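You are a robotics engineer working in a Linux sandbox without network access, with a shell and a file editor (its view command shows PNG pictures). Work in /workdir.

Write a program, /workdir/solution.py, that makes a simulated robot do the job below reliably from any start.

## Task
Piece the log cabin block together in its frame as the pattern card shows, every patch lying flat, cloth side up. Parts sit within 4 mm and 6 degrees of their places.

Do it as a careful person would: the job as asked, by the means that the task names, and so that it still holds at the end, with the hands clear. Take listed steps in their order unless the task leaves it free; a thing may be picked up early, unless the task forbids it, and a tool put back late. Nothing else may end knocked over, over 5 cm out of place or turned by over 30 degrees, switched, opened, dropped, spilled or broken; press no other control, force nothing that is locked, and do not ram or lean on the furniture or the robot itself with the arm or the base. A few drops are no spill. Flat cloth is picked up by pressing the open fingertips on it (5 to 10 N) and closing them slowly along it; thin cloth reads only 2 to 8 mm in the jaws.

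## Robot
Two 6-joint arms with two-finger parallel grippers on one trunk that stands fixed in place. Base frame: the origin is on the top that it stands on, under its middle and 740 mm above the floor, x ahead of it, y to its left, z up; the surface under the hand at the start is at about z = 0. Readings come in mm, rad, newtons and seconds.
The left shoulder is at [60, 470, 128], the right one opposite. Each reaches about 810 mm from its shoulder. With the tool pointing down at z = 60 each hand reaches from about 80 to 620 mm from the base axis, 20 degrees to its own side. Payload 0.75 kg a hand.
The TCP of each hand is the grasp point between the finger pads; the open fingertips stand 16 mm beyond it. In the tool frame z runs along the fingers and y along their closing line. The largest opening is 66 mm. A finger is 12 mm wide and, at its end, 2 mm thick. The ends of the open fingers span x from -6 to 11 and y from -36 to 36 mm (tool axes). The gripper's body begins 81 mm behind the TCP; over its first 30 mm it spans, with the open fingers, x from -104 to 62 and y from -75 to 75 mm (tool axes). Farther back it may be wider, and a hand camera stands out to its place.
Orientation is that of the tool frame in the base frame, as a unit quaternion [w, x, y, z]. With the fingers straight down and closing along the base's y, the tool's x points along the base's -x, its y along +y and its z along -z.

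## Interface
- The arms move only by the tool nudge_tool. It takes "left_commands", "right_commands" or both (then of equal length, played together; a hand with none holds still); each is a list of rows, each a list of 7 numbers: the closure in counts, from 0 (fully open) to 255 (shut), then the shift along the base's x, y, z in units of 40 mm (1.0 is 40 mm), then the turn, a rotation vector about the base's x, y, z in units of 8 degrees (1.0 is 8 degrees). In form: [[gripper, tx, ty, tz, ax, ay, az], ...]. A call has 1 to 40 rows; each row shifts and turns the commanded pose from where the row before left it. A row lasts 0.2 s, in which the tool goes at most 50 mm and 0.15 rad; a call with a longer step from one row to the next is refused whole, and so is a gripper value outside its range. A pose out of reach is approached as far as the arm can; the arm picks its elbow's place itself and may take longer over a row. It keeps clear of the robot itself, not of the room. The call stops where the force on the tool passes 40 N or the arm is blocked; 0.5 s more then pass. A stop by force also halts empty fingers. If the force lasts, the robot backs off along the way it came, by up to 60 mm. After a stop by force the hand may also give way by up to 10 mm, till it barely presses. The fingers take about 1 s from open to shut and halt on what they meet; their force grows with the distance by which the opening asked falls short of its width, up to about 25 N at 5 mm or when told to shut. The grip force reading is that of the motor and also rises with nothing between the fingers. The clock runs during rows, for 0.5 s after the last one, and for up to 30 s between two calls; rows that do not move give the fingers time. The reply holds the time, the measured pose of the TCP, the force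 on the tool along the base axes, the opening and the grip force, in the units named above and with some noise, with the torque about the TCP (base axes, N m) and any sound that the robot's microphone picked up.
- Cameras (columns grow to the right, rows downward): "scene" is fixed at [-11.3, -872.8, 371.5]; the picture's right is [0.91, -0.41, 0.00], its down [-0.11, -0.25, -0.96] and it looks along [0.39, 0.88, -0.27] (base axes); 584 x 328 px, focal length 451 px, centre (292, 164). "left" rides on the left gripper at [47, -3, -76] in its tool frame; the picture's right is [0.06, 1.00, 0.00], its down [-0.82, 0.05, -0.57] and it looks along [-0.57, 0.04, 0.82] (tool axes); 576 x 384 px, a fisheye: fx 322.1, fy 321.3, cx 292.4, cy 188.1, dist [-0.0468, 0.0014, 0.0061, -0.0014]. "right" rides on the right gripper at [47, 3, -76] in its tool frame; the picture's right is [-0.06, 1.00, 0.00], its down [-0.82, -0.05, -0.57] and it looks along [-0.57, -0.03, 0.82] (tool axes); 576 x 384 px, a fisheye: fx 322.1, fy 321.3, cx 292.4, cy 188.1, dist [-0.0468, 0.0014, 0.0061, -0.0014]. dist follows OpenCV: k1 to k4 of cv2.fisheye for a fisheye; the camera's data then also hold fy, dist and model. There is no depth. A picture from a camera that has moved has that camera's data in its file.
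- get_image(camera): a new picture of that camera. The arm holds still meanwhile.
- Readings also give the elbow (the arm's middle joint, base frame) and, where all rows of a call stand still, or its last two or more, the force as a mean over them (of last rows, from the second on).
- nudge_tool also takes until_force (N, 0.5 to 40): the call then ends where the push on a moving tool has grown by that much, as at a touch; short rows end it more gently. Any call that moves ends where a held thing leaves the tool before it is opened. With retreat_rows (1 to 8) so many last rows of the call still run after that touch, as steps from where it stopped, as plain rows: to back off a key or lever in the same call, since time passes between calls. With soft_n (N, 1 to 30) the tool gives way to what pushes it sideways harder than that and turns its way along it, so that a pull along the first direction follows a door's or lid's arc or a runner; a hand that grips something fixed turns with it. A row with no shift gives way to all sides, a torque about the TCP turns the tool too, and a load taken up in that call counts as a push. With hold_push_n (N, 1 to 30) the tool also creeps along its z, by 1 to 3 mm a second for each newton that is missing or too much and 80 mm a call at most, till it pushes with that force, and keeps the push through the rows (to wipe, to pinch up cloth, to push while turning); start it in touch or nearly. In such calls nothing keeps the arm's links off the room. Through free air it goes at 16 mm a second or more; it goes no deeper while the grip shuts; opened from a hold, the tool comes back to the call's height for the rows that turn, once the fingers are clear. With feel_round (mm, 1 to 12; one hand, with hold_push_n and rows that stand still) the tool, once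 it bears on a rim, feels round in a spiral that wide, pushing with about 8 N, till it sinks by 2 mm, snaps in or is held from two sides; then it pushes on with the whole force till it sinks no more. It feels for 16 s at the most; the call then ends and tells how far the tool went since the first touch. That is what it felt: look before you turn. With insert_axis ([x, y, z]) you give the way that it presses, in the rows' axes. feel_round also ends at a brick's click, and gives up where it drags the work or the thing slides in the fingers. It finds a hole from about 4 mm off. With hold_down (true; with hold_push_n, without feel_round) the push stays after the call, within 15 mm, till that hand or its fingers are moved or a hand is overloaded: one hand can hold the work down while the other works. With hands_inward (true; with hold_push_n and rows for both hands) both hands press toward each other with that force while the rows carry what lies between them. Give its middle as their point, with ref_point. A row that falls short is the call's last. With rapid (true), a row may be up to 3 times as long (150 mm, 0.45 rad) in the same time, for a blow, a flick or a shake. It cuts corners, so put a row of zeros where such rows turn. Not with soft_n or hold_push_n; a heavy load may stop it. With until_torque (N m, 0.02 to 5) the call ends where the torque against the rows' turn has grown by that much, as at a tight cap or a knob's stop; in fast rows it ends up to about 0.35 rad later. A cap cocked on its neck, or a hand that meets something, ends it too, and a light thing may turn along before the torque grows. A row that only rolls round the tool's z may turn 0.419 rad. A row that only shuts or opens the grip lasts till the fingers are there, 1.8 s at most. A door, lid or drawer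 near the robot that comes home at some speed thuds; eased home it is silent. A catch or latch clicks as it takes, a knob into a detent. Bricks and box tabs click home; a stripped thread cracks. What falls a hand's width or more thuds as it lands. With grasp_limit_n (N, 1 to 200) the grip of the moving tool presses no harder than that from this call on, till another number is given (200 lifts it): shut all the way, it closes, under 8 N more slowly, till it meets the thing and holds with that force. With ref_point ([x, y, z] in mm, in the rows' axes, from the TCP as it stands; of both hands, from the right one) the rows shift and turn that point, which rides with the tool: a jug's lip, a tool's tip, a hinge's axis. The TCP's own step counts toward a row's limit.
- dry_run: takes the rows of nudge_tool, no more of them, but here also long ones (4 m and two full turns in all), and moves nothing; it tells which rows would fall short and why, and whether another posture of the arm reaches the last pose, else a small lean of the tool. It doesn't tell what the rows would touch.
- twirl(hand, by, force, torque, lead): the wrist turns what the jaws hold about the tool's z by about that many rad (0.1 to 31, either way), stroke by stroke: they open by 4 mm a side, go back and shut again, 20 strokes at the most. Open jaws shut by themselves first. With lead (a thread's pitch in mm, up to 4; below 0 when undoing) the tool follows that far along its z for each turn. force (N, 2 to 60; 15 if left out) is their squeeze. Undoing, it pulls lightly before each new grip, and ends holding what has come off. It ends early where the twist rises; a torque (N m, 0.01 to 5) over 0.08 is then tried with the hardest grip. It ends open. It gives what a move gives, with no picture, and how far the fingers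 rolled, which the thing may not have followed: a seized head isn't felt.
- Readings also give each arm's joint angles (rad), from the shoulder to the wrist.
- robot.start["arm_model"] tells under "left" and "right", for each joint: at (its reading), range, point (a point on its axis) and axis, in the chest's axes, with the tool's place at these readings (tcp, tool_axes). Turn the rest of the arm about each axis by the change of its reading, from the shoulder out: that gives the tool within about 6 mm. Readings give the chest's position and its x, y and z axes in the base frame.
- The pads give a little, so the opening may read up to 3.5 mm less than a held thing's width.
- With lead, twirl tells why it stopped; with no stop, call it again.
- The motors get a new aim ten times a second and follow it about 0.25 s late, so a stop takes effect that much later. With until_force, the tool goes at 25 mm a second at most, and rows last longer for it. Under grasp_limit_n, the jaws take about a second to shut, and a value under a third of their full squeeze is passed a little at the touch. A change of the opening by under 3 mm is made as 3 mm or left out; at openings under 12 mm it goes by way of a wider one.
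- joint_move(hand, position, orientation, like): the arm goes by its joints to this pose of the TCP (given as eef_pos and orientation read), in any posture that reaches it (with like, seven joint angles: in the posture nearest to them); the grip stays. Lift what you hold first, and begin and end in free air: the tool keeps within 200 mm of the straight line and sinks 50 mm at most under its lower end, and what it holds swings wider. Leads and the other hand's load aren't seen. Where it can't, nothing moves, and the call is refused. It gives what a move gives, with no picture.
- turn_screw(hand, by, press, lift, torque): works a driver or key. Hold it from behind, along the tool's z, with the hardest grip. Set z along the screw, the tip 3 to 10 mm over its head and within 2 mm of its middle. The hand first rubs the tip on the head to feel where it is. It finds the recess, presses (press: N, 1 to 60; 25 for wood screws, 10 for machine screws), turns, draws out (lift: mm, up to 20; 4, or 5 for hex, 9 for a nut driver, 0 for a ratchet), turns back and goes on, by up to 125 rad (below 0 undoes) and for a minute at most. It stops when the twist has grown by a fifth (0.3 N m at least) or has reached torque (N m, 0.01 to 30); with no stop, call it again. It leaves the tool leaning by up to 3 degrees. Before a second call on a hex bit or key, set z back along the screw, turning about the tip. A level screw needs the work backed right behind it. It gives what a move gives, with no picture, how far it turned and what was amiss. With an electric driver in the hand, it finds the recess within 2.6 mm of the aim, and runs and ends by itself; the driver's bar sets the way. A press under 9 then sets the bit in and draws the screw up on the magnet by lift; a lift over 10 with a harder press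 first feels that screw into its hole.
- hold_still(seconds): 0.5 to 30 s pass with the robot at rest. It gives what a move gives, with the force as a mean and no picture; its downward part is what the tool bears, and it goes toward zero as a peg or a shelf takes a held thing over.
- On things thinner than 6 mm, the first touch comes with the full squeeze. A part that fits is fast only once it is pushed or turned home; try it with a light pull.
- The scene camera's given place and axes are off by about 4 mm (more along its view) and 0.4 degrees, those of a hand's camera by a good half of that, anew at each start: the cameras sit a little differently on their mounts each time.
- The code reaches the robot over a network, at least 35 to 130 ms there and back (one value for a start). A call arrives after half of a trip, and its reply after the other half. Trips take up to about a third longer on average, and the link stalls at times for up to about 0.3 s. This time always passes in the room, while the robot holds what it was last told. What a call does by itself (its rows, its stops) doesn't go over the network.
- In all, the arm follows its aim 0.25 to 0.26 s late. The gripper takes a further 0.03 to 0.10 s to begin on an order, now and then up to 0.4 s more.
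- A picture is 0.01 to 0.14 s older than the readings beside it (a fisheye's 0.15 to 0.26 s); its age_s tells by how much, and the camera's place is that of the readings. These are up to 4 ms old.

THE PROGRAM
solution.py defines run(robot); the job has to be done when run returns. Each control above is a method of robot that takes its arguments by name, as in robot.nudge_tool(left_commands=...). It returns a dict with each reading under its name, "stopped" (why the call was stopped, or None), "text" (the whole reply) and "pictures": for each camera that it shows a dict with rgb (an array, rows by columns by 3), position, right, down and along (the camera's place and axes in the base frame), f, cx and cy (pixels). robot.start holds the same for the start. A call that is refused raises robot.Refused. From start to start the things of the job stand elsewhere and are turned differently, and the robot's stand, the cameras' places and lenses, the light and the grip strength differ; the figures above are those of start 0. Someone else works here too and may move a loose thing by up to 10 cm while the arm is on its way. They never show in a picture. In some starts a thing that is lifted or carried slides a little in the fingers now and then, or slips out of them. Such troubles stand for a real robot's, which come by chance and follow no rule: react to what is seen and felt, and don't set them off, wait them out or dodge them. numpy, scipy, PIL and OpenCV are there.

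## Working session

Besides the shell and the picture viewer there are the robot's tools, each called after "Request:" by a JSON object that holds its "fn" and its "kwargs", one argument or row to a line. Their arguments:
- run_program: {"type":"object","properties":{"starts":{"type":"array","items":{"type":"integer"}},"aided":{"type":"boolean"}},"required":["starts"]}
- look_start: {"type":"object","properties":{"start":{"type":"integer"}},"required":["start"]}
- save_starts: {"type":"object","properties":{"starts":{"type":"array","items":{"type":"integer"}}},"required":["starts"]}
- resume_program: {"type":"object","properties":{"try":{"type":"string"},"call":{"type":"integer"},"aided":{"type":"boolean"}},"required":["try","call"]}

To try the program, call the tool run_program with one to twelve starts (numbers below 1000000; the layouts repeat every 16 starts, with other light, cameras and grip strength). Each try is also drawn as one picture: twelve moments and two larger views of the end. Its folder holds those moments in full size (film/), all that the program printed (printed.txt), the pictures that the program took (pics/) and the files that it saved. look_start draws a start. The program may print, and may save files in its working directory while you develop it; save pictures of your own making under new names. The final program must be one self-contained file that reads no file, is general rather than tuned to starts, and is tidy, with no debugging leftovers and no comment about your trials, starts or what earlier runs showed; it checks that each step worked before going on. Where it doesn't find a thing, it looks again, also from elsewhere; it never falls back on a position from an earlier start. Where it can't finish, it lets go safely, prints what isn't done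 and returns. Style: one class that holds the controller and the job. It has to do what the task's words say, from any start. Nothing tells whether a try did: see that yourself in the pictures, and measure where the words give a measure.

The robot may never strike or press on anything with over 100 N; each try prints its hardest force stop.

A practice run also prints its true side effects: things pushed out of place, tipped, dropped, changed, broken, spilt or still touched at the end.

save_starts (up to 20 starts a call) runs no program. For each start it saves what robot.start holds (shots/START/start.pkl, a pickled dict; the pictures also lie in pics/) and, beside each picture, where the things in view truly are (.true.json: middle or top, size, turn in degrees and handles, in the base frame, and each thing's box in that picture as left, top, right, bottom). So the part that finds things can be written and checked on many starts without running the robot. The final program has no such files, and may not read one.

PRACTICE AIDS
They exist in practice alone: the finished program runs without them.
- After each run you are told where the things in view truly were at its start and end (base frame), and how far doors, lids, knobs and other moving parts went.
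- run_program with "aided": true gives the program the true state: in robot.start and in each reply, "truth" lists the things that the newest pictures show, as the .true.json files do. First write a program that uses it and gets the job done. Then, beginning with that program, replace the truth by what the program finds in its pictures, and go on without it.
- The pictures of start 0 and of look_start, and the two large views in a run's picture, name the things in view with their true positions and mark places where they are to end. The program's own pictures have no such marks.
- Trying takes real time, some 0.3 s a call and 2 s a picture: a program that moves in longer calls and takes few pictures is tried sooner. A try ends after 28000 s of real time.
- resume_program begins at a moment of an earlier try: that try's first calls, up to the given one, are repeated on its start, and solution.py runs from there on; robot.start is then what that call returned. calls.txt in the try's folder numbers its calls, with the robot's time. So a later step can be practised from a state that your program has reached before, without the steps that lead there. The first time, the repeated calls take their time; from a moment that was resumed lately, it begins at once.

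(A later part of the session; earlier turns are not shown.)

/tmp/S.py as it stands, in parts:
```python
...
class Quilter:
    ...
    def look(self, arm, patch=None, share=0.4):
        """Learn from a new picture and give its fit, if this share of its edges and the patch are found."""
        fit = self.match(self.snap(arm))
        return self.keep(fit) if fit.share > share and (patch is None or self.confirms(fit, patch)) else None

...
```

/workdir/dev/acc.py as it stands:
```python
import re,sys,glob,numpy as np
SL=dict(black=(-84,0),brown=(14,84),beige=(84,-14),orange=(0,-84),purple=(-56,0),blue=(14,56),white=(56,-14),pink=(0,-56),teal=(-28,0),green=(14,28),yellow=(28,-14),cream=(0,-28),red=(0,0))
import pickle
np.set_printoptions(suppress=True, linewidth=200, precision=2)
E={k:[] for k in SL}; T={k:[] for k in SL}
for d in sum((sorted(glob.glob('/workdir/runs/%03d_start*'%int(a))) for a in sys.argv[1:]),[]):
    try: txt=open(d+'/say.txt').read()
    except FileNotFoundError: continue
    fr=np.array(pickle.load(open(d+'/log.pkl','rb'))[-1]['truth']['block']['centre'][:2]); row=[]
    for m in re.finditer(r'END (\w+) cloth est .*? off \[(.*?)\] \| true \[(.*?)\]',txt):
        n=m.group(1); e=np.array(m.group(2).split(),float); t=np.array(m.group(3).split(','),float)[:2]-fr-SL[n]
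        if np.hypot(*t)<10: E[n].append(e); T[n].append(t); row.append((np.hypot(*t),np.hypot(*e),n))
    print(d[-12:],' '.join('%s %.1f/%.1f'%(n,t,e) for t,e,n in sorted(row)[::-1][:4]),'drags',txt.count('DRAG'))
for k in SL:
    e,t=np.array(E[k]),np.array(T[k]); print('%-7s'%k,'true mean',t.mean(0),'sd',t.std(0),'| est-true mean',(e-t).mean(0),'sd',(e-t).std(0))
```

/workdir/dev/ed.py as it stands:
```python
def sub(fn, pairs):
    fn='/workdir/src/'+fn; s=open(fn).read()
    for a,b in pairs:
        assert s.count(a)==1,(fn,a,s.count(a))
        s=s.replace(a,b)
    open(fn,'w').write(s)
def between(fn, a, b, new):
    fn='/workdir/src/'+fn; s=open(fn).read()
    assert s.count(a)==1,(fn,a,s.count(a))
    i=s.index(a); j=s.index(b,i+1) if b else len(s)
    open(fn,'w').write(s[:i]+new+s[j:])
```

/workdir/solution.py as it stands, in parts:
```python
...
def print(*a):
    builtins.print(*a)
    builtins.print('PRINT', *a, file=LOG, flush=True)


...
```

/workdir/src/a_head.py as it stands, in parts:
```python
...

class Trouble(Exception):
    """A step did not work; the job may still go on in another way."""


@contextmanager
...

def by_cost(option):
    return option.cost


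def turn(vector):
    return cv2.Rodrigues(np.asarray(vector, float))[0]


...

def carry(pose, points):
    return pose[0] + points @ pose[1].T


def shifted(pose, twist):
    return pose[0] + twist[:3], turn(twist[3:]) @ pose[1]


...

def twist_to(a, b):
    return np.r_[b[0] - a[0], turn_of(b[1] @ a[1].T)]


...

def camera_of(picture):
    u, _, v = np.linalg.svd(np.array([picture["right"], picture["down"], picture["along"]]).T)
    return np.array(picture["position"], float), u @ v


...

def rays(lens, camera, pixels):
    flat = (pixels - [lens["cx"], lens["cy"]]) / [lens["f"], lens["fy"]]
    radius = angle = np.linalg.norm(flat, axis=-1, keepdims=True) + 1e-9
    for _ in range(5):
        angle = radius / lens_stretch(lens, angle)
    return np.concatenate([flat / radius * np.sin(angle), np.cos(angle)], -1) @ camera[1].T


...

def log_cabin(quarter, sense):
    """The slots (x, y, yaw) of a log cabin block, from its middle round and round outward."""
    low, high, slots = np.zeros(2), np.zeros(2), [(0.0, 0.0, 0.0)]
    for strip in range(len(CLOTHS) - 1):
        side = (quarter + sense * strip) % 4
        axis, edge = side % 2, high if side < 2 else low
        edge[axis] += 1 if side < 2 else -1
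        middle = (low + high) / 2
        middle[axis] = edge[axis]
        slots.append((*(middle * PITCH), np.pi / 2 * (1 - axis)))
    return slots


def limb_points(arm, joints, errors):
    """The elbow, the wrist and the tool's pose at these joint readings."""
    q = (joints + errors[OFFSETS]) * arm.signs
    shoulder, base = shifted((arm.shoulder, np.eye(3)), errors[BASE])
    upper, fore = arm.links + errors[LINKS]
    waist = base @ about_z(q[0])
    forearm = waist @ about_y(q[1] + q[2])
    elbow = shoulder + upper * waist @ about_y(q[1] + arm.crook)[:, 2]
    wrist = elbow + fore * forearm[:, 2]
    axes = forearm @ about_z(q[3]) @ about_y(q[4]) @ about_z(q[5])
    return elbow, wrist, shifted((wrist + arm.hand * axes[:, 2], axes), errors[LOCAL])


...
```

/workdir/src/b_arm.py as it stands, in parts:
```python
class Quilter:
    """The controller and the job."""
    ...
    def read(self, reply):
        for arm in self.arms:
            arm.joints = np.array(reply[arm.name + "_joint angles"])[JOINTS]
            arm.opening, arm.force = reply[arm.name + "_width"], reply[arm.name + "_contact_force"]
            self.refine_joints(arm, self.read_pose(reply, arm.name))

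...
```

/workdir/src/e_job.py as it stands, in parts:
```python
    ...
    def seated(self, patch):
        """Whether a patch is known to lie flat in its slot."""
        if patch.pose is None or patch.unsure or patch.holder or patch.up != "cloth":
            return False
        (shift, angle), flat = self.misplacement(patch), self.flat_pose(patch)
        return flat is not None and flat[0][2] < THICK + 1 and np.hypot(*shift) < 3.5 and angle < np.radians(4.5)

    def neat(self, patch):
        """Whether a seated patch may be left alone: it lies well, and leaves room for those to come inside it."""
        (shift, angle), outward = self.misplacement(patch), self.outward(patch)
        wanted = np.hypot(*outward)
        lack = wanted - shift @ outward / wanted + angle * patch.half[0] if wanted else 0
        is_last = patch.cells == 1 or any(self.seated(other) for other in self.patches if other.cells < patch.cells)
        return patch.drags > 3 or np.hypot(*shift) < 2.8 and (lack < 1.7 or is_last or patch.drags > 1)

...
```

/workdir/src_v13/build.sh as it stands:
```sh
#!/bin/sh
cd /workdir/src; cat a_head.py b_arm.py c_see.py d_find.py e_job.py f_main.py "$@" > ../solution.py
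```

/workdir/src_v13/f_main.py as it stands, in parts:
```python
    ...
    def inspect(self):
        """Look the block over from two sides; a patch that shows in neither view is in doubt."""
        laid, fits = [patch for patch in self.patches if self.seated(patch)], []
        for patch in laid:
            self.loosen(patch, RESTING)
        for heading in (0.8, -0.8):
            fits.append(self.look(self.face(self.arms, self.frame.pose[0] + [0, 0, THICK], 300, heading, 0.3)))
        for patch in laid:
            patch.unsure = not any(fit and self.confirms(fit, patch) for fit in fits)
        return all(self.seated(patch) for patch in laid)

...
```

Request:
{"fn": "run_program", "kwargs": {
  "starts": [38,39,40,41,43,44,45],
  "aided": true
}}

```text
start 38: the program ran to its end; ended at 1286 s after 619 calls; force stops 0; side effects: none; picture: runs/029_start38/film.png
truly, at the start (base frame, mm): red patch square middle [203.0, 210.0, 9.0], turned 79.0 degrees; cream patch square middle [223.0, -501.0, 9.0], turned 148.0 degrees; yellow patch strip middle [551.0, 283.0, 9.0], turned -79.0 degrees; green patch strip middle [558.0, -345.0, 9.0], turned -168.0 degrees; teal patch strip middle [384.0, -400.0, 9.0], turned 124.0 degrees; pink patch strip middle [318.0, 358.0, 9.0], turned 62.0 degrees; white patch strip middle [237.0, -381.0, 9.0], turned 172.0 degrees; blue patch strip middle [151.0, 296.0, 9.0], turned 130.0 degrees; purple patch strip middle [455.0, 371.0, 9.0], turned 17.0 degrees; orange patch strip middle [309.0, -260.0, 9.0], turned -3.0 degrees; beige patch strip middle [354.0, 196.0, 9.0], turned -177.0 degrees; brown patch strip middle [407.0, -311.0, 9.0], turned 2.0 degrees; black patch strip middle [231.0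, 93.0, 9.0], turned -23.0 degrees; block frame middle [360.0, -95.0, 9.0], turned -90.0 degrees; pattern card middle [637.0, -49.0, 133.0], turned -102.0 degrees
truly, at the end (base frame, mm): red patch square middle [361.0, -94.0, 17.0], turned -90.0 degrees; cream patch square middle [361.0, -124.0, 17.0], turned -90.0 degrees; yellow patch strip middle [389.0, -110.0, 17.0], turned -90.0 degrees; green patch strip middle [374.0, -65.0, 17.0], turned 180.0 degrees; teal patch strip middle [331.0, -95.0, 17.0], turned -91.0 degrees; pink patch strip middle [360.0, -152.0, 17.0], turned -180.0 degrees; white patch strip middle [419.0, -109.0, 17.0], turned -90.0 degrees; blue patch strip middle [375.0, -36.0, 17.0], turned 0.0 degrees; purple patch strip middle [303.0, -95.0, 17.0], turned 90.0 degrees; orange patch strip middle [361.0, -180.0, 17.0], turned 0.0 degrees; beige patch strip middle [446.0, -108.0, 17.0], turned 90.0 degrees; brown patch strip middle [374.0, -9.0, 17.0], turned -180.0 degrees; black patch strip middle [276.0, -94.0, 17.0], turned -90.0 degrees; peg board middle [335.0, 830.0, 12.0], turned -90.0 degrees
the black patch slipped out of the fingers
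the black patch slipped out of the fingers
the beige patch slipped out of the fingers
the pink patch slipped out of the fingers
the teal patch slipped out of the fingers
The block is pieced together.

start 39: the program ran to its end; ended at 847 s after 469 calls; force stops 0; side effects: none; picture: runs/029_start39/film.png
truly, at the start (base frame, mm): red patch square middle [494.0, 160.0, 9.0], turned 143.0 degrees; cream patch square middle [464.0, -189.0, 9.0], turned 92.0 degrees; yellow patch strip middle [310.0, 458.0, 9.0], turned 78.0 degrees; green patch strip middle [514.0, -395.0, 9.0], turned -1.0 degrees; teal patch strip middle [401.0, -273.0, 9.0], turned 163.0 degrees; pink patch strip middle [287.0, 365.0, 9.0], turned -20.0 degrees; white patch strip middle [253.0, -185.0, 9.0], turned -20.0 degrees; blue patch strip middle [602.0, 263.0, 9.0], turned 6.0 degrees; purple patch strip middle [444.0, 368.0, 9.0], turned -106.0 degrees; orange patch strip middle [381.0, -387.0, 9.0], turned -48.0 degrees; beige patch strip middle [297.0, 305.0, 9.0], turned 2.0 degrees; brown patch strip middle [190.0, -308.0, 9.0], turned -162.0 degrees; black patch strip middle [309.0, 216.0, 9.0], turned -25.0 degrees; block frame middle [360.0, 5.0, 9.0], turned -90.0 degrees; pattern card middle [670.0, -47.0, 133.0], turned -98.0 degrees
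truly, at the end (base frame, mm): red patch square middle [361.0, 5.0, 17.0], turned 0.0 degrees; cream patch square middle [362.0, -25.0, 17.0], turned 180.0 degrees; yellow patch strip middle [390.0, -10.0, 17.0], turned 91.0 degrees; green patch strip middle [375.0, 34.0, 17.0], turned 180.0 degrees; teal patch strip middle [332.0, 5.0, 17.0], turned -90.0 degrees; pink patch strip middle [361.0, -53.0, 17.0], turned -180.0 degrees; white patch strip middle [419.0, -9.0, 17.0], turned -90.0 degrees; blue patch strip middle [375.0, 62.0, 17.0], turned -180.0 degrees; purple patch strip middle [303.0, 4.0, 17.0], turned -90.0 degrees; orange patch strip middle [361.0, -80.0, 17.0], turned 0.0 degrees; beige patch strip middle [446.0, -9.0, 17.0], turned 90.0 degrees; brown patch strip middle [375.0, 90.0, 17.0], turned 0.0 degrees; black patch strip middle [276.0, 6.0, 17.0], turned -90.0 degrees
the brown patch slipped out of the fingers
The block is pieced together.

start 40: the program ran to its end; ended at 960 s after 536 calls; force stops 0; side effects: none; picture: runs/029_start40/film.png
truly, at the start (base frame, mm): red patch square middle [429.0, 341.0, 9.0], turned 21.0 degrees; cream patch square middle [461.0, -146.0, 9.0], turned 59.0 degrees; yellow patch strip middle [403.0, 493.0, 9.0], turned 2.0 degrees; green patch strip middle [437.0, -363.0, 9.0], turned -139.0 degrees; teal patch strip middle [517.0, -146.0, 9.0], turned -89.0 degrees; pink patch strip middle [334.0, 406.0, 9.0], turned 131.0 degrees; white patch strip middle [339.0, -301.0, 9.0], turned -1.0 degrees; blue patch strip middle [190.0, 232.0, 9.0], turned -92.0 degrees; purple patch strip middle [550.0, 401.0, 9.0], turned 57.0 degrees; orange patch strip middle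 [365.0, -224.0, 9.0], turned -166.0 degrees; beige patch strip middle [357.0, 271.0, 9.0], turned 0.0 degrees; brown patch strip middle [137.0, -301.0, 9.0], turned 159.0 degrees; black patch strip middle [343.0, 199.0, 9.0], turned 10.0 degrees; block frame middle [360.0, 5.0, 9.0], turned -90.0 degrees; pattern card middle [666.0, 47.0, 133.0], turned -85.0 degrees
truly, at the end (base frame, mm): red patch square middle [361.0, 6.0, 17.0], turned 90.0 degrees; cream patch square middle [359.0, -25.0, 17.0], turned 90.0 degrees; yellow patch strip middle [390.0, -8.0, 17.0], turned 90.0 degrees; green patch strip middle [374.0, 34.0, 17.0], turned 0.0 degrees; teal patch strip middle [331.0, 6.0, 17.0], turned -90.0 degrees; pink patch strip middle [361.0, -52.0, 17.0], turned 0.0 degrees; white patch strip middle [419.0, -10.0, 17.0], turned -90.0 degrees; blue patch strip middle [374.0, 63.0, 17.0], turned 0.0 degrees; purple patch strip middle [303.0, 4.0, 17.0], turned -90.0 degrees; orange patch strip middle [362.0, -80.0, 17.0], turned -180.0 degrees; beige patch strip middle [446.0, -8.0, 17.0], turned 90.0 degrees; brown patch strip middle [373.0, 90.0, 17.0], turned 0.0 degrees; black patch strip middle [276.0, 5.0, 17.0], turned -90.0 degrees
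the brown patch slipped out of the fingers
the brown patch slipped out of the fingers
the blue patch is not where it was
the yellow patch slipped out of the fingers
The block is pieced together.

start 41: the program ran to its end; ended at 841 s after 476 calls; force stops 0; side effects: none; picture: runs/029_start41/film.png
truly, at the start (base frame, mm): red patch square middle [322.0, 357.0, 9.0], turned 72.0 degrees; cream patch square middle [589.0, -236.0, 9.0], turned 124.0 degrees; yellow patch strip middle [495.0, 223.0, 9.0], turned -15.0 degrees; green patch strip middle [92.0, -128.0, 9.0], turned 165.0 degrees; teal patch strip middle [111.0, -281.0, 9.0], turned -112.0 degrees; pink patch strip middle [460.0, 455.0, 9.0], turned -172.0 degrees; white patch strip middle [168.0, -112.0, 9.0], turned -83.0 degrees; blue patch strip middle [286.0, 237.0, 9.0], turned 8.0 degrees; purple patch strip middle [211.0, 362.0, 9.0], turned 4.0 degrees; orange patch strip middle [441.0, -392.0, 9.0], turned -44.0 degrees; beige patch strip middle [395.0, 298.0, 9.0], turned -3.0 degrees; brown patch strip middle [416.0, -174.0, 9.0], turned 160.0 degrees; black patch strip middle [386.0, 159.0, 9.0], turned -2.0 degrees; block frame middle [360.0, 5.0, 9.0], turned -90.0 degrees; pattern card middle [671.0, 86.0, 133.0], turned -95.0 degrees
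truly, at the end (base frame, mm): red patch square middle [360.0, 5.0, 17.0], turned -90.0 degrees; cream patch square middle [361.0, -26.0, 17.0], turned 179.0 degrees; yellow patch strip middle [391.0, -10.0, 17.0], turned -89.0 degrees; green patch strip middle [373.0, 35.0, 17.0], turned 0.0 degrees; teal patch strip middle [331.0, 4.0, 17.0], turned 90.0 degrees; pink patch strip middle [361.0, -53.0, 17.0], turned 0.0 degrees; white patch strip middle [419.0, -11.0, 17.0], turned 90.0 degrees; blue patch strip middle [375.0, 62.0, 17.0], turned 0.0 degrees; purple patch strip middle [303.0, 4.0, 17.0], turned -90.0 degrees; orange patch strip middle [362.0, -81.0, 17.0], turned 0.0 degrees; beige patch strip middle [446.0, -8.0, 17.0], turned 90.0 degrees; brown patch strip middle [375.0, 89.0, 17.0], turned 0.0 degrees; black patch strip middle [276.0, 3.0, 17.0], turned -90.0 degrees
the brown patch is not where it was
The block is pieced together.

start 43: the program ran to its end; ended at 873 s after 485 calls; force stops 0; side effects: none; picture: runs/029_start43/film.png
truly, at the start (base frame, mm): red patch square middle [438.0, 290.0, 9.0], turned -129.0 degrees; cream patch square middle [208.0, -292.0, 9.0], turned 173.0 degrees; yellow patch strip middle [486.0, 203.0, 9.0], turned 82.0 degrees; green patch strip middle [313.0, -413.0, 9.0], turned -22.0 degrees; teal patch strip middle [412.0, -224.0, 9.0], turned 27.0 degrees; pink patch strip middle [516.0, 356.0, 9.0], turned -18.0 degrees; white patch strip middle [264.0, -244.0, 9.0], turned 5.0 degrees; blue patch strip middle [155.0, 291.0, 9.0], turned -173.0 degrees; purple patch strip middle [224.0, 436.0, 9.0], turned 43.0 degrees; orange patch strip middle [512.0, -409.0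, 9.0], turned -102.0 degrees; beige patch strip middle [199.0, 206.0, 9.0], turned 170.0 degrees; brown patch strip middle [435.0, -356.0, 9.0], turned -98.0 degrees; black patch strip middle [359.0, 137.0, 9.0], turned 4.0 degrees; block frame middle [360.0, -45.0, 9.0], turned -90.0 degrees; pattern card middle [655.0, 58.0, 133.0], turned -88.0 degrees
truly, at the end (base frame, mm): red patch square middle [360.0, -45.0, 17.0], turned 0.0 degrees; cream patch square middle [360.0, -75.0, 17.0], turned 180.0 degrees; yellow patch strip middle [391.0, -59.0, 17.0], turned -90.0 degrees; green patch strip middle [374.0, -15.0, 17.0], turned -180.0 degrees; teal patch strip middle [331.0, -45.0, 17.0], turned 90.0 degrees; pink patch strip middle [360.0, -102.0, 17.0], turned -180.0 degrees; white patch strip middle [419.0, -59.0, 17.0], turned 90.0 degrees; blue patch strip middle [373.0, 13.0, 17.0], turned 0.0 degrees; purple patch strip middle [303.0, -46.0, 17.0], turned 90.0 degrees; orange patch strip middle [361.0, -130.0, 17.0], turned -180.0 degrees; beige patch strip middle [446.0, -57.0, 17.0], turned -90.0 degrees; brown patch strip middle [373.0, 41.0, 17.0], turned 0.0 degrees; black patch strip middle [276.0, -46.0, 17.0], turned -90.0 degrees
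the purple patch is not where it was
The block is pieced together.

start 44: the program ran to its end; ended at 746 s after 435 calls; force stops 0; side effects: none; picture: runs/029_start44/film.png
truly, at the start (base frame, mm): red patch square middle [431.0, 232.0, 9.0], turned -166.0 degrees; cream patch square middle [413.0, -336.0, 9.0], turned 140.0 degrees; yellow patch strip middle [242.0, 431.0, 9.0], turned 153.0 degrees; green patch strip middle [291.0, -296.0, 9.0], turned -147.0 degrees; teal patch strip middle [487.0, -238.0, 9.0], turned 26.0 degrees; pink patch strip middle [198.0, 270.0, 9.0], turned -114.0 degrees; white patch strip middle [210.0, -342.0, 9.0], turned -72.0 degrees; blue patch strip middle [348.0, 324.0, 9.0], turned -84.0 degrees; purple patch strip middle [391.0, 430.0, 9.0], turned -13.0 degrees; orange patch strip middle [341.0, -165.0, 9.0], turned -166.0 degrees; beige patch strip middle [614.0, 402.0, 9.0], turned -60.0 degrees; brown patch strip middle [282.0, -236.0, 9.0], turned -3.0 degrees; black patch strip middle [328.0, 162.0, 9.0], turned -6.0 degrees; block frame middle [360.0, 5.0, 9.0], turned -90.0 degrees; pattern card middle [634.0, 59.0, 133.0], turned -97.0 degrees
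truly, at the end (base frame, mm): red patch square middle [360.0, 5.0, 17.0], turned 90.0 degrees; cream patch square middle [360.0, -25.0, 17.0], turned 180.0 degrees; yellow patch strip middle [391.0, -9.0, 17.0], turned -90.0 degrees; green patch strip middle [374.0, 33.0, 17.0], turned 0.0 degrees; teal patch strip middle [330.0, 4.0, 17.0], turned 91.0 degrees; pink patch strip middle [360.0, -53.0, 17.0], turned -179.0 degrees; white patch strip middle [418.0, -10.0, 17.0], turned 90.0 degrees; blue patch strip middle [376.0, 62.0, 17.0], turned 0.0 degrees; purple patch strip middle [302.0, 4.0, 17.0], turned -90.0 degrees; orange patch strip middle [361.0, -80.0, 17.0], turned -180.0 degrees; beige patch strip middle [446.0, -9.0, 17.0], turned -90.0 degrees; brown patch strip middle [372.0, 90.0, 17.0], turned -180.0 degrees; black patch strip middle [275.0, 3.0, 17.0], turned -90.0 degrees
The block is pieced together.

start 45: the program ran to its end; ended at 1048 s after 551 calls; force stops 0; side effects: none; picture: runs/029_start45/film.png
truly, at the start (base frame, mm): red patch square middle [494.0, 415.0, 9.0], turned 77.0 degrees; cream patch square middle [478.0, -344.0, 9.0], turned -155.0 degrees; yellow patch strip middle [635.0, 363.0, 9.0], turned -143.0 degrees; green patch strip middle [589.0, -212.0, 9.0], turned -90.0 degrees; teal patch strip middle [484.0, -221.0, 9.0], turned 16.0 degrees; pink patch strip middle [339.0, 426.0, 9.0], turned -17.0 degrees; white patch strip middle [426.0, -144.0, 9.0], turned 177.0 degrees; blue patch strip middle [225.0, 471.0, 9.0], turned -106.0 degrees; purple patch strip middle [436.0, 292.0, 9.0], turned 44.0 degrees; orange patch strip middle [284.0, -323.0, 9.0], turned -29.0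 degrees; beige patch strip middle [262.0, 309.0, 9.0], turned -145.0 degrees; brown patch strip middle [155.0, -150.0, 9.0], turned 177.0 degrees; black patch strip middle [240.0, 172.0, 9.0], turned 172.0 degrees; block frame middle [360.0, 5.0, 9.0], turned -90.0 degrees; pattern card middle [612.0, 80.0, 133.0], turned -89.0 degrees
truly, at the end (base frame, mm): red patch square middle [362.0, 5.0, 17.0], turned -90.0 degrees; cream patch square middle [360.0, -24.0, 17.0], turned -89.0 degrees; yellow patch strip middle [390.0, -10.0, 17.0], turned -90.0 degrees; green patch strip middle [374.0, 34.0, 17.0], turned -180.0 degrees; teal patch strip middle [330.0, 6.0, 17.0], turned 91.0 degrees; pink patch strip middle [361.0, -53.0, 17.0], turned -180.0 degrees; white patch strip middle [418.0, -9.0, 17.0], turned 90.0 degrees; blue patch strip middle [374.0, 63.0, 17.0], turned 0.0 degrees; purple patch strip middle [302.0, 5.0, 17.0], turned -90.0 degrees; orange patch strip middle [360.0, -80.0, 17.0], turned 0.0 degrees; beige patch strip middle [445.0, -8.0, 17.0], turned -90.0 degrees; brown patch strip middle [372.0, 90.0, 17.0], turned 0.0 degrees; black patch strip middle [275.0, 4.0, 17.0], turned 90.0 degrees
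the white patch is not where it was
The block is pieced together.
```

```bash
cd /workdir/dev && python3 acc.py 29 | head -7; grep -h -B7 "slipped" ../runs/029_start38/say.txt ../runs/029_start40/say.txt | grep -v match | cut -c1-230
```

```text
/029_start38 purple 2.2/2.1 white 2.2/2.0 pink 2.2/1.9 teal 2.2/1.1 drags 0
/029_start39 cream 2.2/1.8 purple 2.2/1.7 white 2.0/1.8 pink 2.0/1.8 drags 0
/029_start40 cream 2.8/2.6 teal 2.2/2.4 purple 2.2/2.2 white 2.2/2.1 drags 1
/029_start41 green 3.6/2.4 white 2.2/2.4 beige 2.2/1.8 yellow 2.0/2.1 drags 0
/029_start43 brown 2.8/1.7 blue 2.8/1.7 purple 2.2/2.8 cream 2.2/2.0 drags 1
/029_start44 yellow 3.0/2.9 blue 2.2/2.3 teal 2.2/2.1 brown 2.2/2.0 drags 0
/029_start45 pink 2.2/2.4 yellow 2.2/2.2 brown 2.2/1.8 teal 2.2/1.7 drags 5
[146 #56]   travel l [173. 129. 160.] err [-0.3 -1.1  0.3] [-3. -0. -2.]
[149 #59]   travel l [235.  90.  56.] err [-0.2 -0.8  0.7] [1. 2. 2.]
[151 #61]   settle True (0.5 -0.4 0.4|3)
[153 #63]   settle True (0.7 -0.3 1.1|-3) (-0.6 -0.6 -0.1|-0)
STOP stopped in row 7 (left hand): the held thing left the tool; the commanded pose is now the measured one
PRINT the black patch slipped out of the fingers
--
[208 #77]   travel l [186.  99. 164.] err [-0.  -0.2 -0.4] [-7. -4. -3.]
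[211 #80]   travel l [261.  77.  64.] err [0.  0.8 1.1] [ 3. -4. -3.]
[213 #82]   settle True (-0.2 -1.0 0.2|-1)
[215 #84]   settle True (1.6 -0.1 0.0|2) (-0.3 -0.6 0.2|2)
STOP stopped in row 6 (left hand): the held thing left the tool; the commanded pose is now the measured one
PRINT the black patch slipped out of the fingers
--
[438 #185]   travel l [365. 192.  54.] err [ 0.2 -0.7  0.3] [ 1.  0. -1.]
[439 #187]   settle True (0.3 -0.4 0.4|-2)
[441 #188]   settle True (0.6 -0.7 0.4|4)
[448 #191]   travel l [168. -18.  79.] err [-1.2  0.   0.1] [-2. -0.  1.]
[450 #192]   settle True (0.1 -0.3 0.5|-1)
STOP stopped in row 1 (left hand): the held thing left the tool; the commanded pose is now the measured one
PRINT the beige patch slipped out of the fingers
--
[700 #335]   travel l [298. 315. 111.] err [ 0.4 -0.9  0.9] [-2. -2. -1.]
[702 #338]   travel l [327. 359.  55.] err [ 1.  -0.4  1.3] [ 5. -4. -5.]
[704 #340]   settle True (0.8 0.2 0.8|2)
[705 #341]   settle True (0.9 -0.8 -0.3|4)
STOP stopped in row 1 (left hand): the held thing left the tool; the commanded pose is now the measured one
PRINT the pink patch slipped out of the fingers
--
[835 #398]   travel r [ 362. -365.  111.] err [ 1.  -0.  -0.4] [ 0. -2.  3.]
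[838 #401]   travel r [ 390. -409.   55.] err [ 0.4 -0.5  1.2] [ 2. -0. -7.]
[840 #403]   settle True (0.4 -0.1 0.9|3)
[841 #404]   settle True (0.2 -0.0 0.1|-4)
STOP stopped in row 6 (right hand): the held thing left the tool; the commanded pose is now the measured one
PRINT the teal patch slipped out of the fingers
--
[186 #85]   travel r [  78. -286.  148.] err [-1.9  1.5 -0.9] [-1. -1.  0.]
[190 #88]   travel r [ 149. -303.   56.] err [ 0.7 -0.2  2.3] [ 5. -4.  9.]
[191 #90]   settle True (-0.3 1.4 0.5|-3)
[193 #92]   settle True (0.1 0.6 -0.9|-4) (0.6 0.7 0.1|6)
STOP stopped in row 5 (right hand): the held thing left the tool; the commanded pose is now the measured one
PRINT the brown patch slipped out of the fingers
--
[234 #106]   travel r [  87. -263.  148.] err [-0.3 -0.3 -0.3] [0. 1. 7.]
[238 #109]   travel r [ 158. -278.   55.] err [ 0.5 -0.3  1. ] [ 1. -6.  6.]
[239 #111]   settle True (1.1 0.5 0.3|-5)
[240 #112]   settle True (-0.8 0.6 0.1|1)
STOP stopped in row 9 (right hand): the held thing left the tool; the commanded pose is now the measured one
PRINT the brown patch slipped out of the fingers
--
[778 #436]   travel l [369. 496. 101.] err [-0.  -0.6  3. ] [ 2. -9.  4.]
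[781 #439]   travel l [415. 494.  53.] err [-0.   0.8 -0.4] [-1. -4. -4.]
[783 #441]   settle True (1.6 -1.2 -0.7|-1)
[784 #442]   settle True (0.7 -0.3 -0.5|-1)
STOP stopped in row 3 (left hand): the held thing left the tool; the commanded pose is now the measured one
PRINT the yellow patch slipped out of the fingers
```

```bash
cd /workdir/dev && python3 - <<'E'
from ed import *
sub('f_main.py',[('''        return all(self.seated(patch) for patch in laid)''','''        return all(self.seated(patch) and self.neat(patch) for patch in laid)''')])
E
cd ../src && cat > g_run.py <<'E'


def run(robot):
    Quilter(robot).run()
E
cat > final.sh <<'E'
#!/bin/sh
cd /workdir/src; cat a_head.py b_arm.py c_see.py d_find.py e_job.py f_main.py g_run.py | grep -v '# DEV' > ../solution.py
E
chmod +x final.sh; ./final.sh; cd ..; wc solution.py; python3 -m pyflakes solution.py 2>&1 | head -3; awk 'length>120{print FILENAME":"NR": "length": "$0}' solution.py; python3 - <<'E'
import ast,re
s=open('/workdir/solution.py').read(); t=ast.parse(s)
names=[]
for n in ast.walk(t):
    if isinstance(n,(ast.FunctionDef,ast.ClassDef)): names.append(n.name)
for n in t.body:
    if isinstance(n,ast.Assign):
        for x in ast.walk(n.targets[0]):
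            if isinstance(x,ast.Name): names.append(x.id)
    if isinstance(n,(ast.Import,ast.ImportFrom)): names+= [a.asname or a.name for a in n.names]
print('unused',[n for n in set(names) if len(re.findall(r'\b'+n+r'\b',s))<2])
print('no doc',[ (n.name,n.end_lineno-n.lineno) for n in ast.walk(t) if isinstance(n,ast.FunctionDef) and not ast.get_docstring(n) and n.end_lineno-n.lineno>3])
print('long',[ (n.name,n.end_lineno-n.lineno) for n in ast.walk(t) if isinstance(n,ast.FunctionDef) and n.end_lineno-n.lineno>27])
E
```

```text
 1691 10726 91133 solution.py
python3.13: No module named pyflakes
solution.py:1108: 121:             under = self.heights(carry(pose, np.outer(np.linspace(-1, 1, 15), form.half * [1, 0, 0])), patch, pose[0][2])
solution.py:1345: 121:                 take, hold = min(((hold.cost + self.effort(arm, patch, spun(patch.pose, spin), hold, hold.opening), hold)
unused ['__init__']
no doc [('rays', 5), ('__init__', 17), ('new_arm', 13), ('read', 4), ('rise', 4), ('take_turn', 4), ('finger_mask', 9), ('find_frame', 5), ('run', 20), ('best_card', 5), ('bias', 4), ('drawback', 4)]
long [('match', 29), ('sight_patches', 31), ('pick', 30), ('drag', 35)]
```

```bash
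cd /workdir/dev && python3 - <<'E'
from ed import *
sub('a_head.py',[
('''def rays(lens, camera, pixels):
''','''def rays(lens, camera, pixels):
    """The directions in which a fisheye camera's pixels look."""
'''),
('''def turn(vector):
''','''def turn(vector):
    """The axes after a turn by this rotation vector."""
'''),
('''def carry(pose, points):
''','''def carry(pose, points):
    """Points given in a pose's own axes, in the axes that the pose is given in."""
'''),
('''def shifted(pose, twist):
''','''def shifted(pose, twist):
    """A pose after a twist: a shift and a rotation vector, six figures in all."""
'''),
('''class Trouble(Exception):
    """A step did not work; the job may still go on in another way."""

''','''class Trouble(Exception):
    """A step did not work; the job may still go on in another way."""

'''),
('''def by_cost(option):
    return option.cost

''','''def by_cost(option):
    return option.cost


# ---------------------------------------------------------------- poses and boxes

'''),
('''def camera_of(picture):''','''# ----------------------------------------------------------------------- pictures


def camera_of(picture):'''),
('''def limb_points(arm, joints, errors):''','''# ------------------------------------------------------------------ an arm's model


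def limb_points(arm, joints, errors):'''),
])
# the block's geometry belongs with the boxes
import re
fn='/workdir/src/a_head.py'; s=open(fn).read()
i=s.index('def log_cabin'); j=s.index("# ------------------------------------------------------------------ an arm's model")
block=s[i:j]; s=s[:i]+s[j:]
s=s.replace('def twist_to(a, b):', block+'def twist_to(a, b):')
open(fn,'w').write(s)
E
sed -n 78,205p ../src/a_head.py
```

```text
ROLL = np.radians(52)                   # how far the hand tilts a patch to roll it over
CARRY_HEIGHT = 55.0                     # nothing travels lower than this
PRESS = 6.0                             # the force (N) on a patch that is drawn along
OUTWARD = (0.0, 1.5, 1.8, 1.3)          # each round lies this far out, to leave room in the middle
STATIONS = np.array([(x, side * y, THICK) for side in (-1, 1)
                     for x, y in ((480, 150), (500, 400), (320, 290), (220, 420), (170, 150))])

# How a patch may shift and turn, in its own axes and per mm of doubt: lying flat, and held.
RESTING = np.array([1, 1, 0.1, 0.002, 0.002, 0.03])
HELD = np.array([1, 0.2, 0.5, 0.005, 0.015, 0.005])


class Trouble(Exception):
    """A step did not work; the job may still go on in another way."""


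@contextmanager
def reported():
    """Print a Trouble and go on."""
    try:
        yield
    except Trouble as trouble:
        print(trouble)


def by_cost(option):
    return option.cost


# ---------------------------------------------------------------- poses and boxes


def turn(vector):
    """The axes after a turn by this rotation vector."""
    return cv2.Rodrigues(np.asarray(vector, float))[0]


def turn_of(axes):
    return Rotation.from_matrix(axes).as_rotvec()


def about_y(angle):
    c, s = np.cos(angle), np.sin(angle)
    return np.array([[c, 0, s], [0, 1, 0], [-s, 0, c]])


def about_z(angle):
    c, s = np.cos(angle), np.sin(angle)
    return np.array([[c, -s, 0], [s, c, 0], [0, 0, 1]])


def yaw_of(axes):
    return np.arctan2(axes[1, 0], axes[0, 0])


def wrap(angle, period):
    return (angle + period / 2) % period - period / 2


def compose(a, b):
    return a[0] + a[1] @ b[0], a[1] @ b[1]


def invert(pose):
    return -pose[1].T @ pose[0], pose[1].T


def carry(pose, points):
    """Points given in a pose's own axes, in the axes that the pose is given in."""
    return pose[0] + points @ pose[1].T


def shifted(pose, twist):
    """A pose after a twist: a shift and a rotation vector, six figures in all."""
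    return pose[0] + twist[:3], turn(twist[3:]) @ pose[1]


def raised(pose, height):
    return pose[0] + [0, 0, height], pose[1]


def spun(pose, angle):
    return pose[0], pose[1] @ about_z(angle)


def lying(patch, x, y, yaw, base=0.0):
    """The pose of a patch that lies flat at this height."""
    return np.array([x, y, base + patch.half[2]]), about_z(yaw)


def painted(colour):
    """The colours of a box's faces, in the order -x, +x, -y, +y, -z, +z."""
    return np.outer([SIDE_TONE] * 5 + [1], colour)


def shape(patch, up):
    """The box that a patch is with its "cloth", a "side" or its "wood" backing up."""
    section = (THICK, WIDTH) if up == "side" else (WIDTH, THICK)
    colours = painted(patch.cloth)
    colours[4] = WOOD_COLOUR
    colours = colours[{"cloth": [0, 1, 2, 3, 4, 5], "side": [0, 1, 4, 5, 3, 2], "wood": [0, 1, 3, 2, 5, 4]}[up]]
    return dict(up=up, half=np.array([patch.cells * PITCH - 1, *section]) / 2, colours=colours,
                bevel=BEVEL + [0, BACKING / 2 * (up == "side"), 0])


def log_cabin(quarter, sense):
    """The slots (x, y, yaw) of a log cabin block, from its middle round and round outward."""
    low, high, slots = np.zeros(2), np.zeros(2), [(0.0, 0.0, 0.0)]
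    for strip in range(len(CLOTHS) - 1):
        side = (quarter + sense * strip) % 4
        axis, edge = side % 2, high if side < 2 else low
        edge[axis] += 1 if side < 2 else -1
        middle = (low + high) / 2
        middle[axis] = edge[axis]
        slots.append((*(middle * PITCH), np.pi / 2 * (1 - axis)))
    return slots


def twist_to(a, b):
    return np.r_[b[0] - a[0], turn_of(b[1] @ a[1].T)]


def twists(pose_of, values):
    """How a pose shifts and turns with each of the values it depends on."""
    base = pose_of(values)
    return np.array([twist_to(base, pose_of(values + 1e-5 * e)) for e in np.eye(len(values))]).T * 1e5
```

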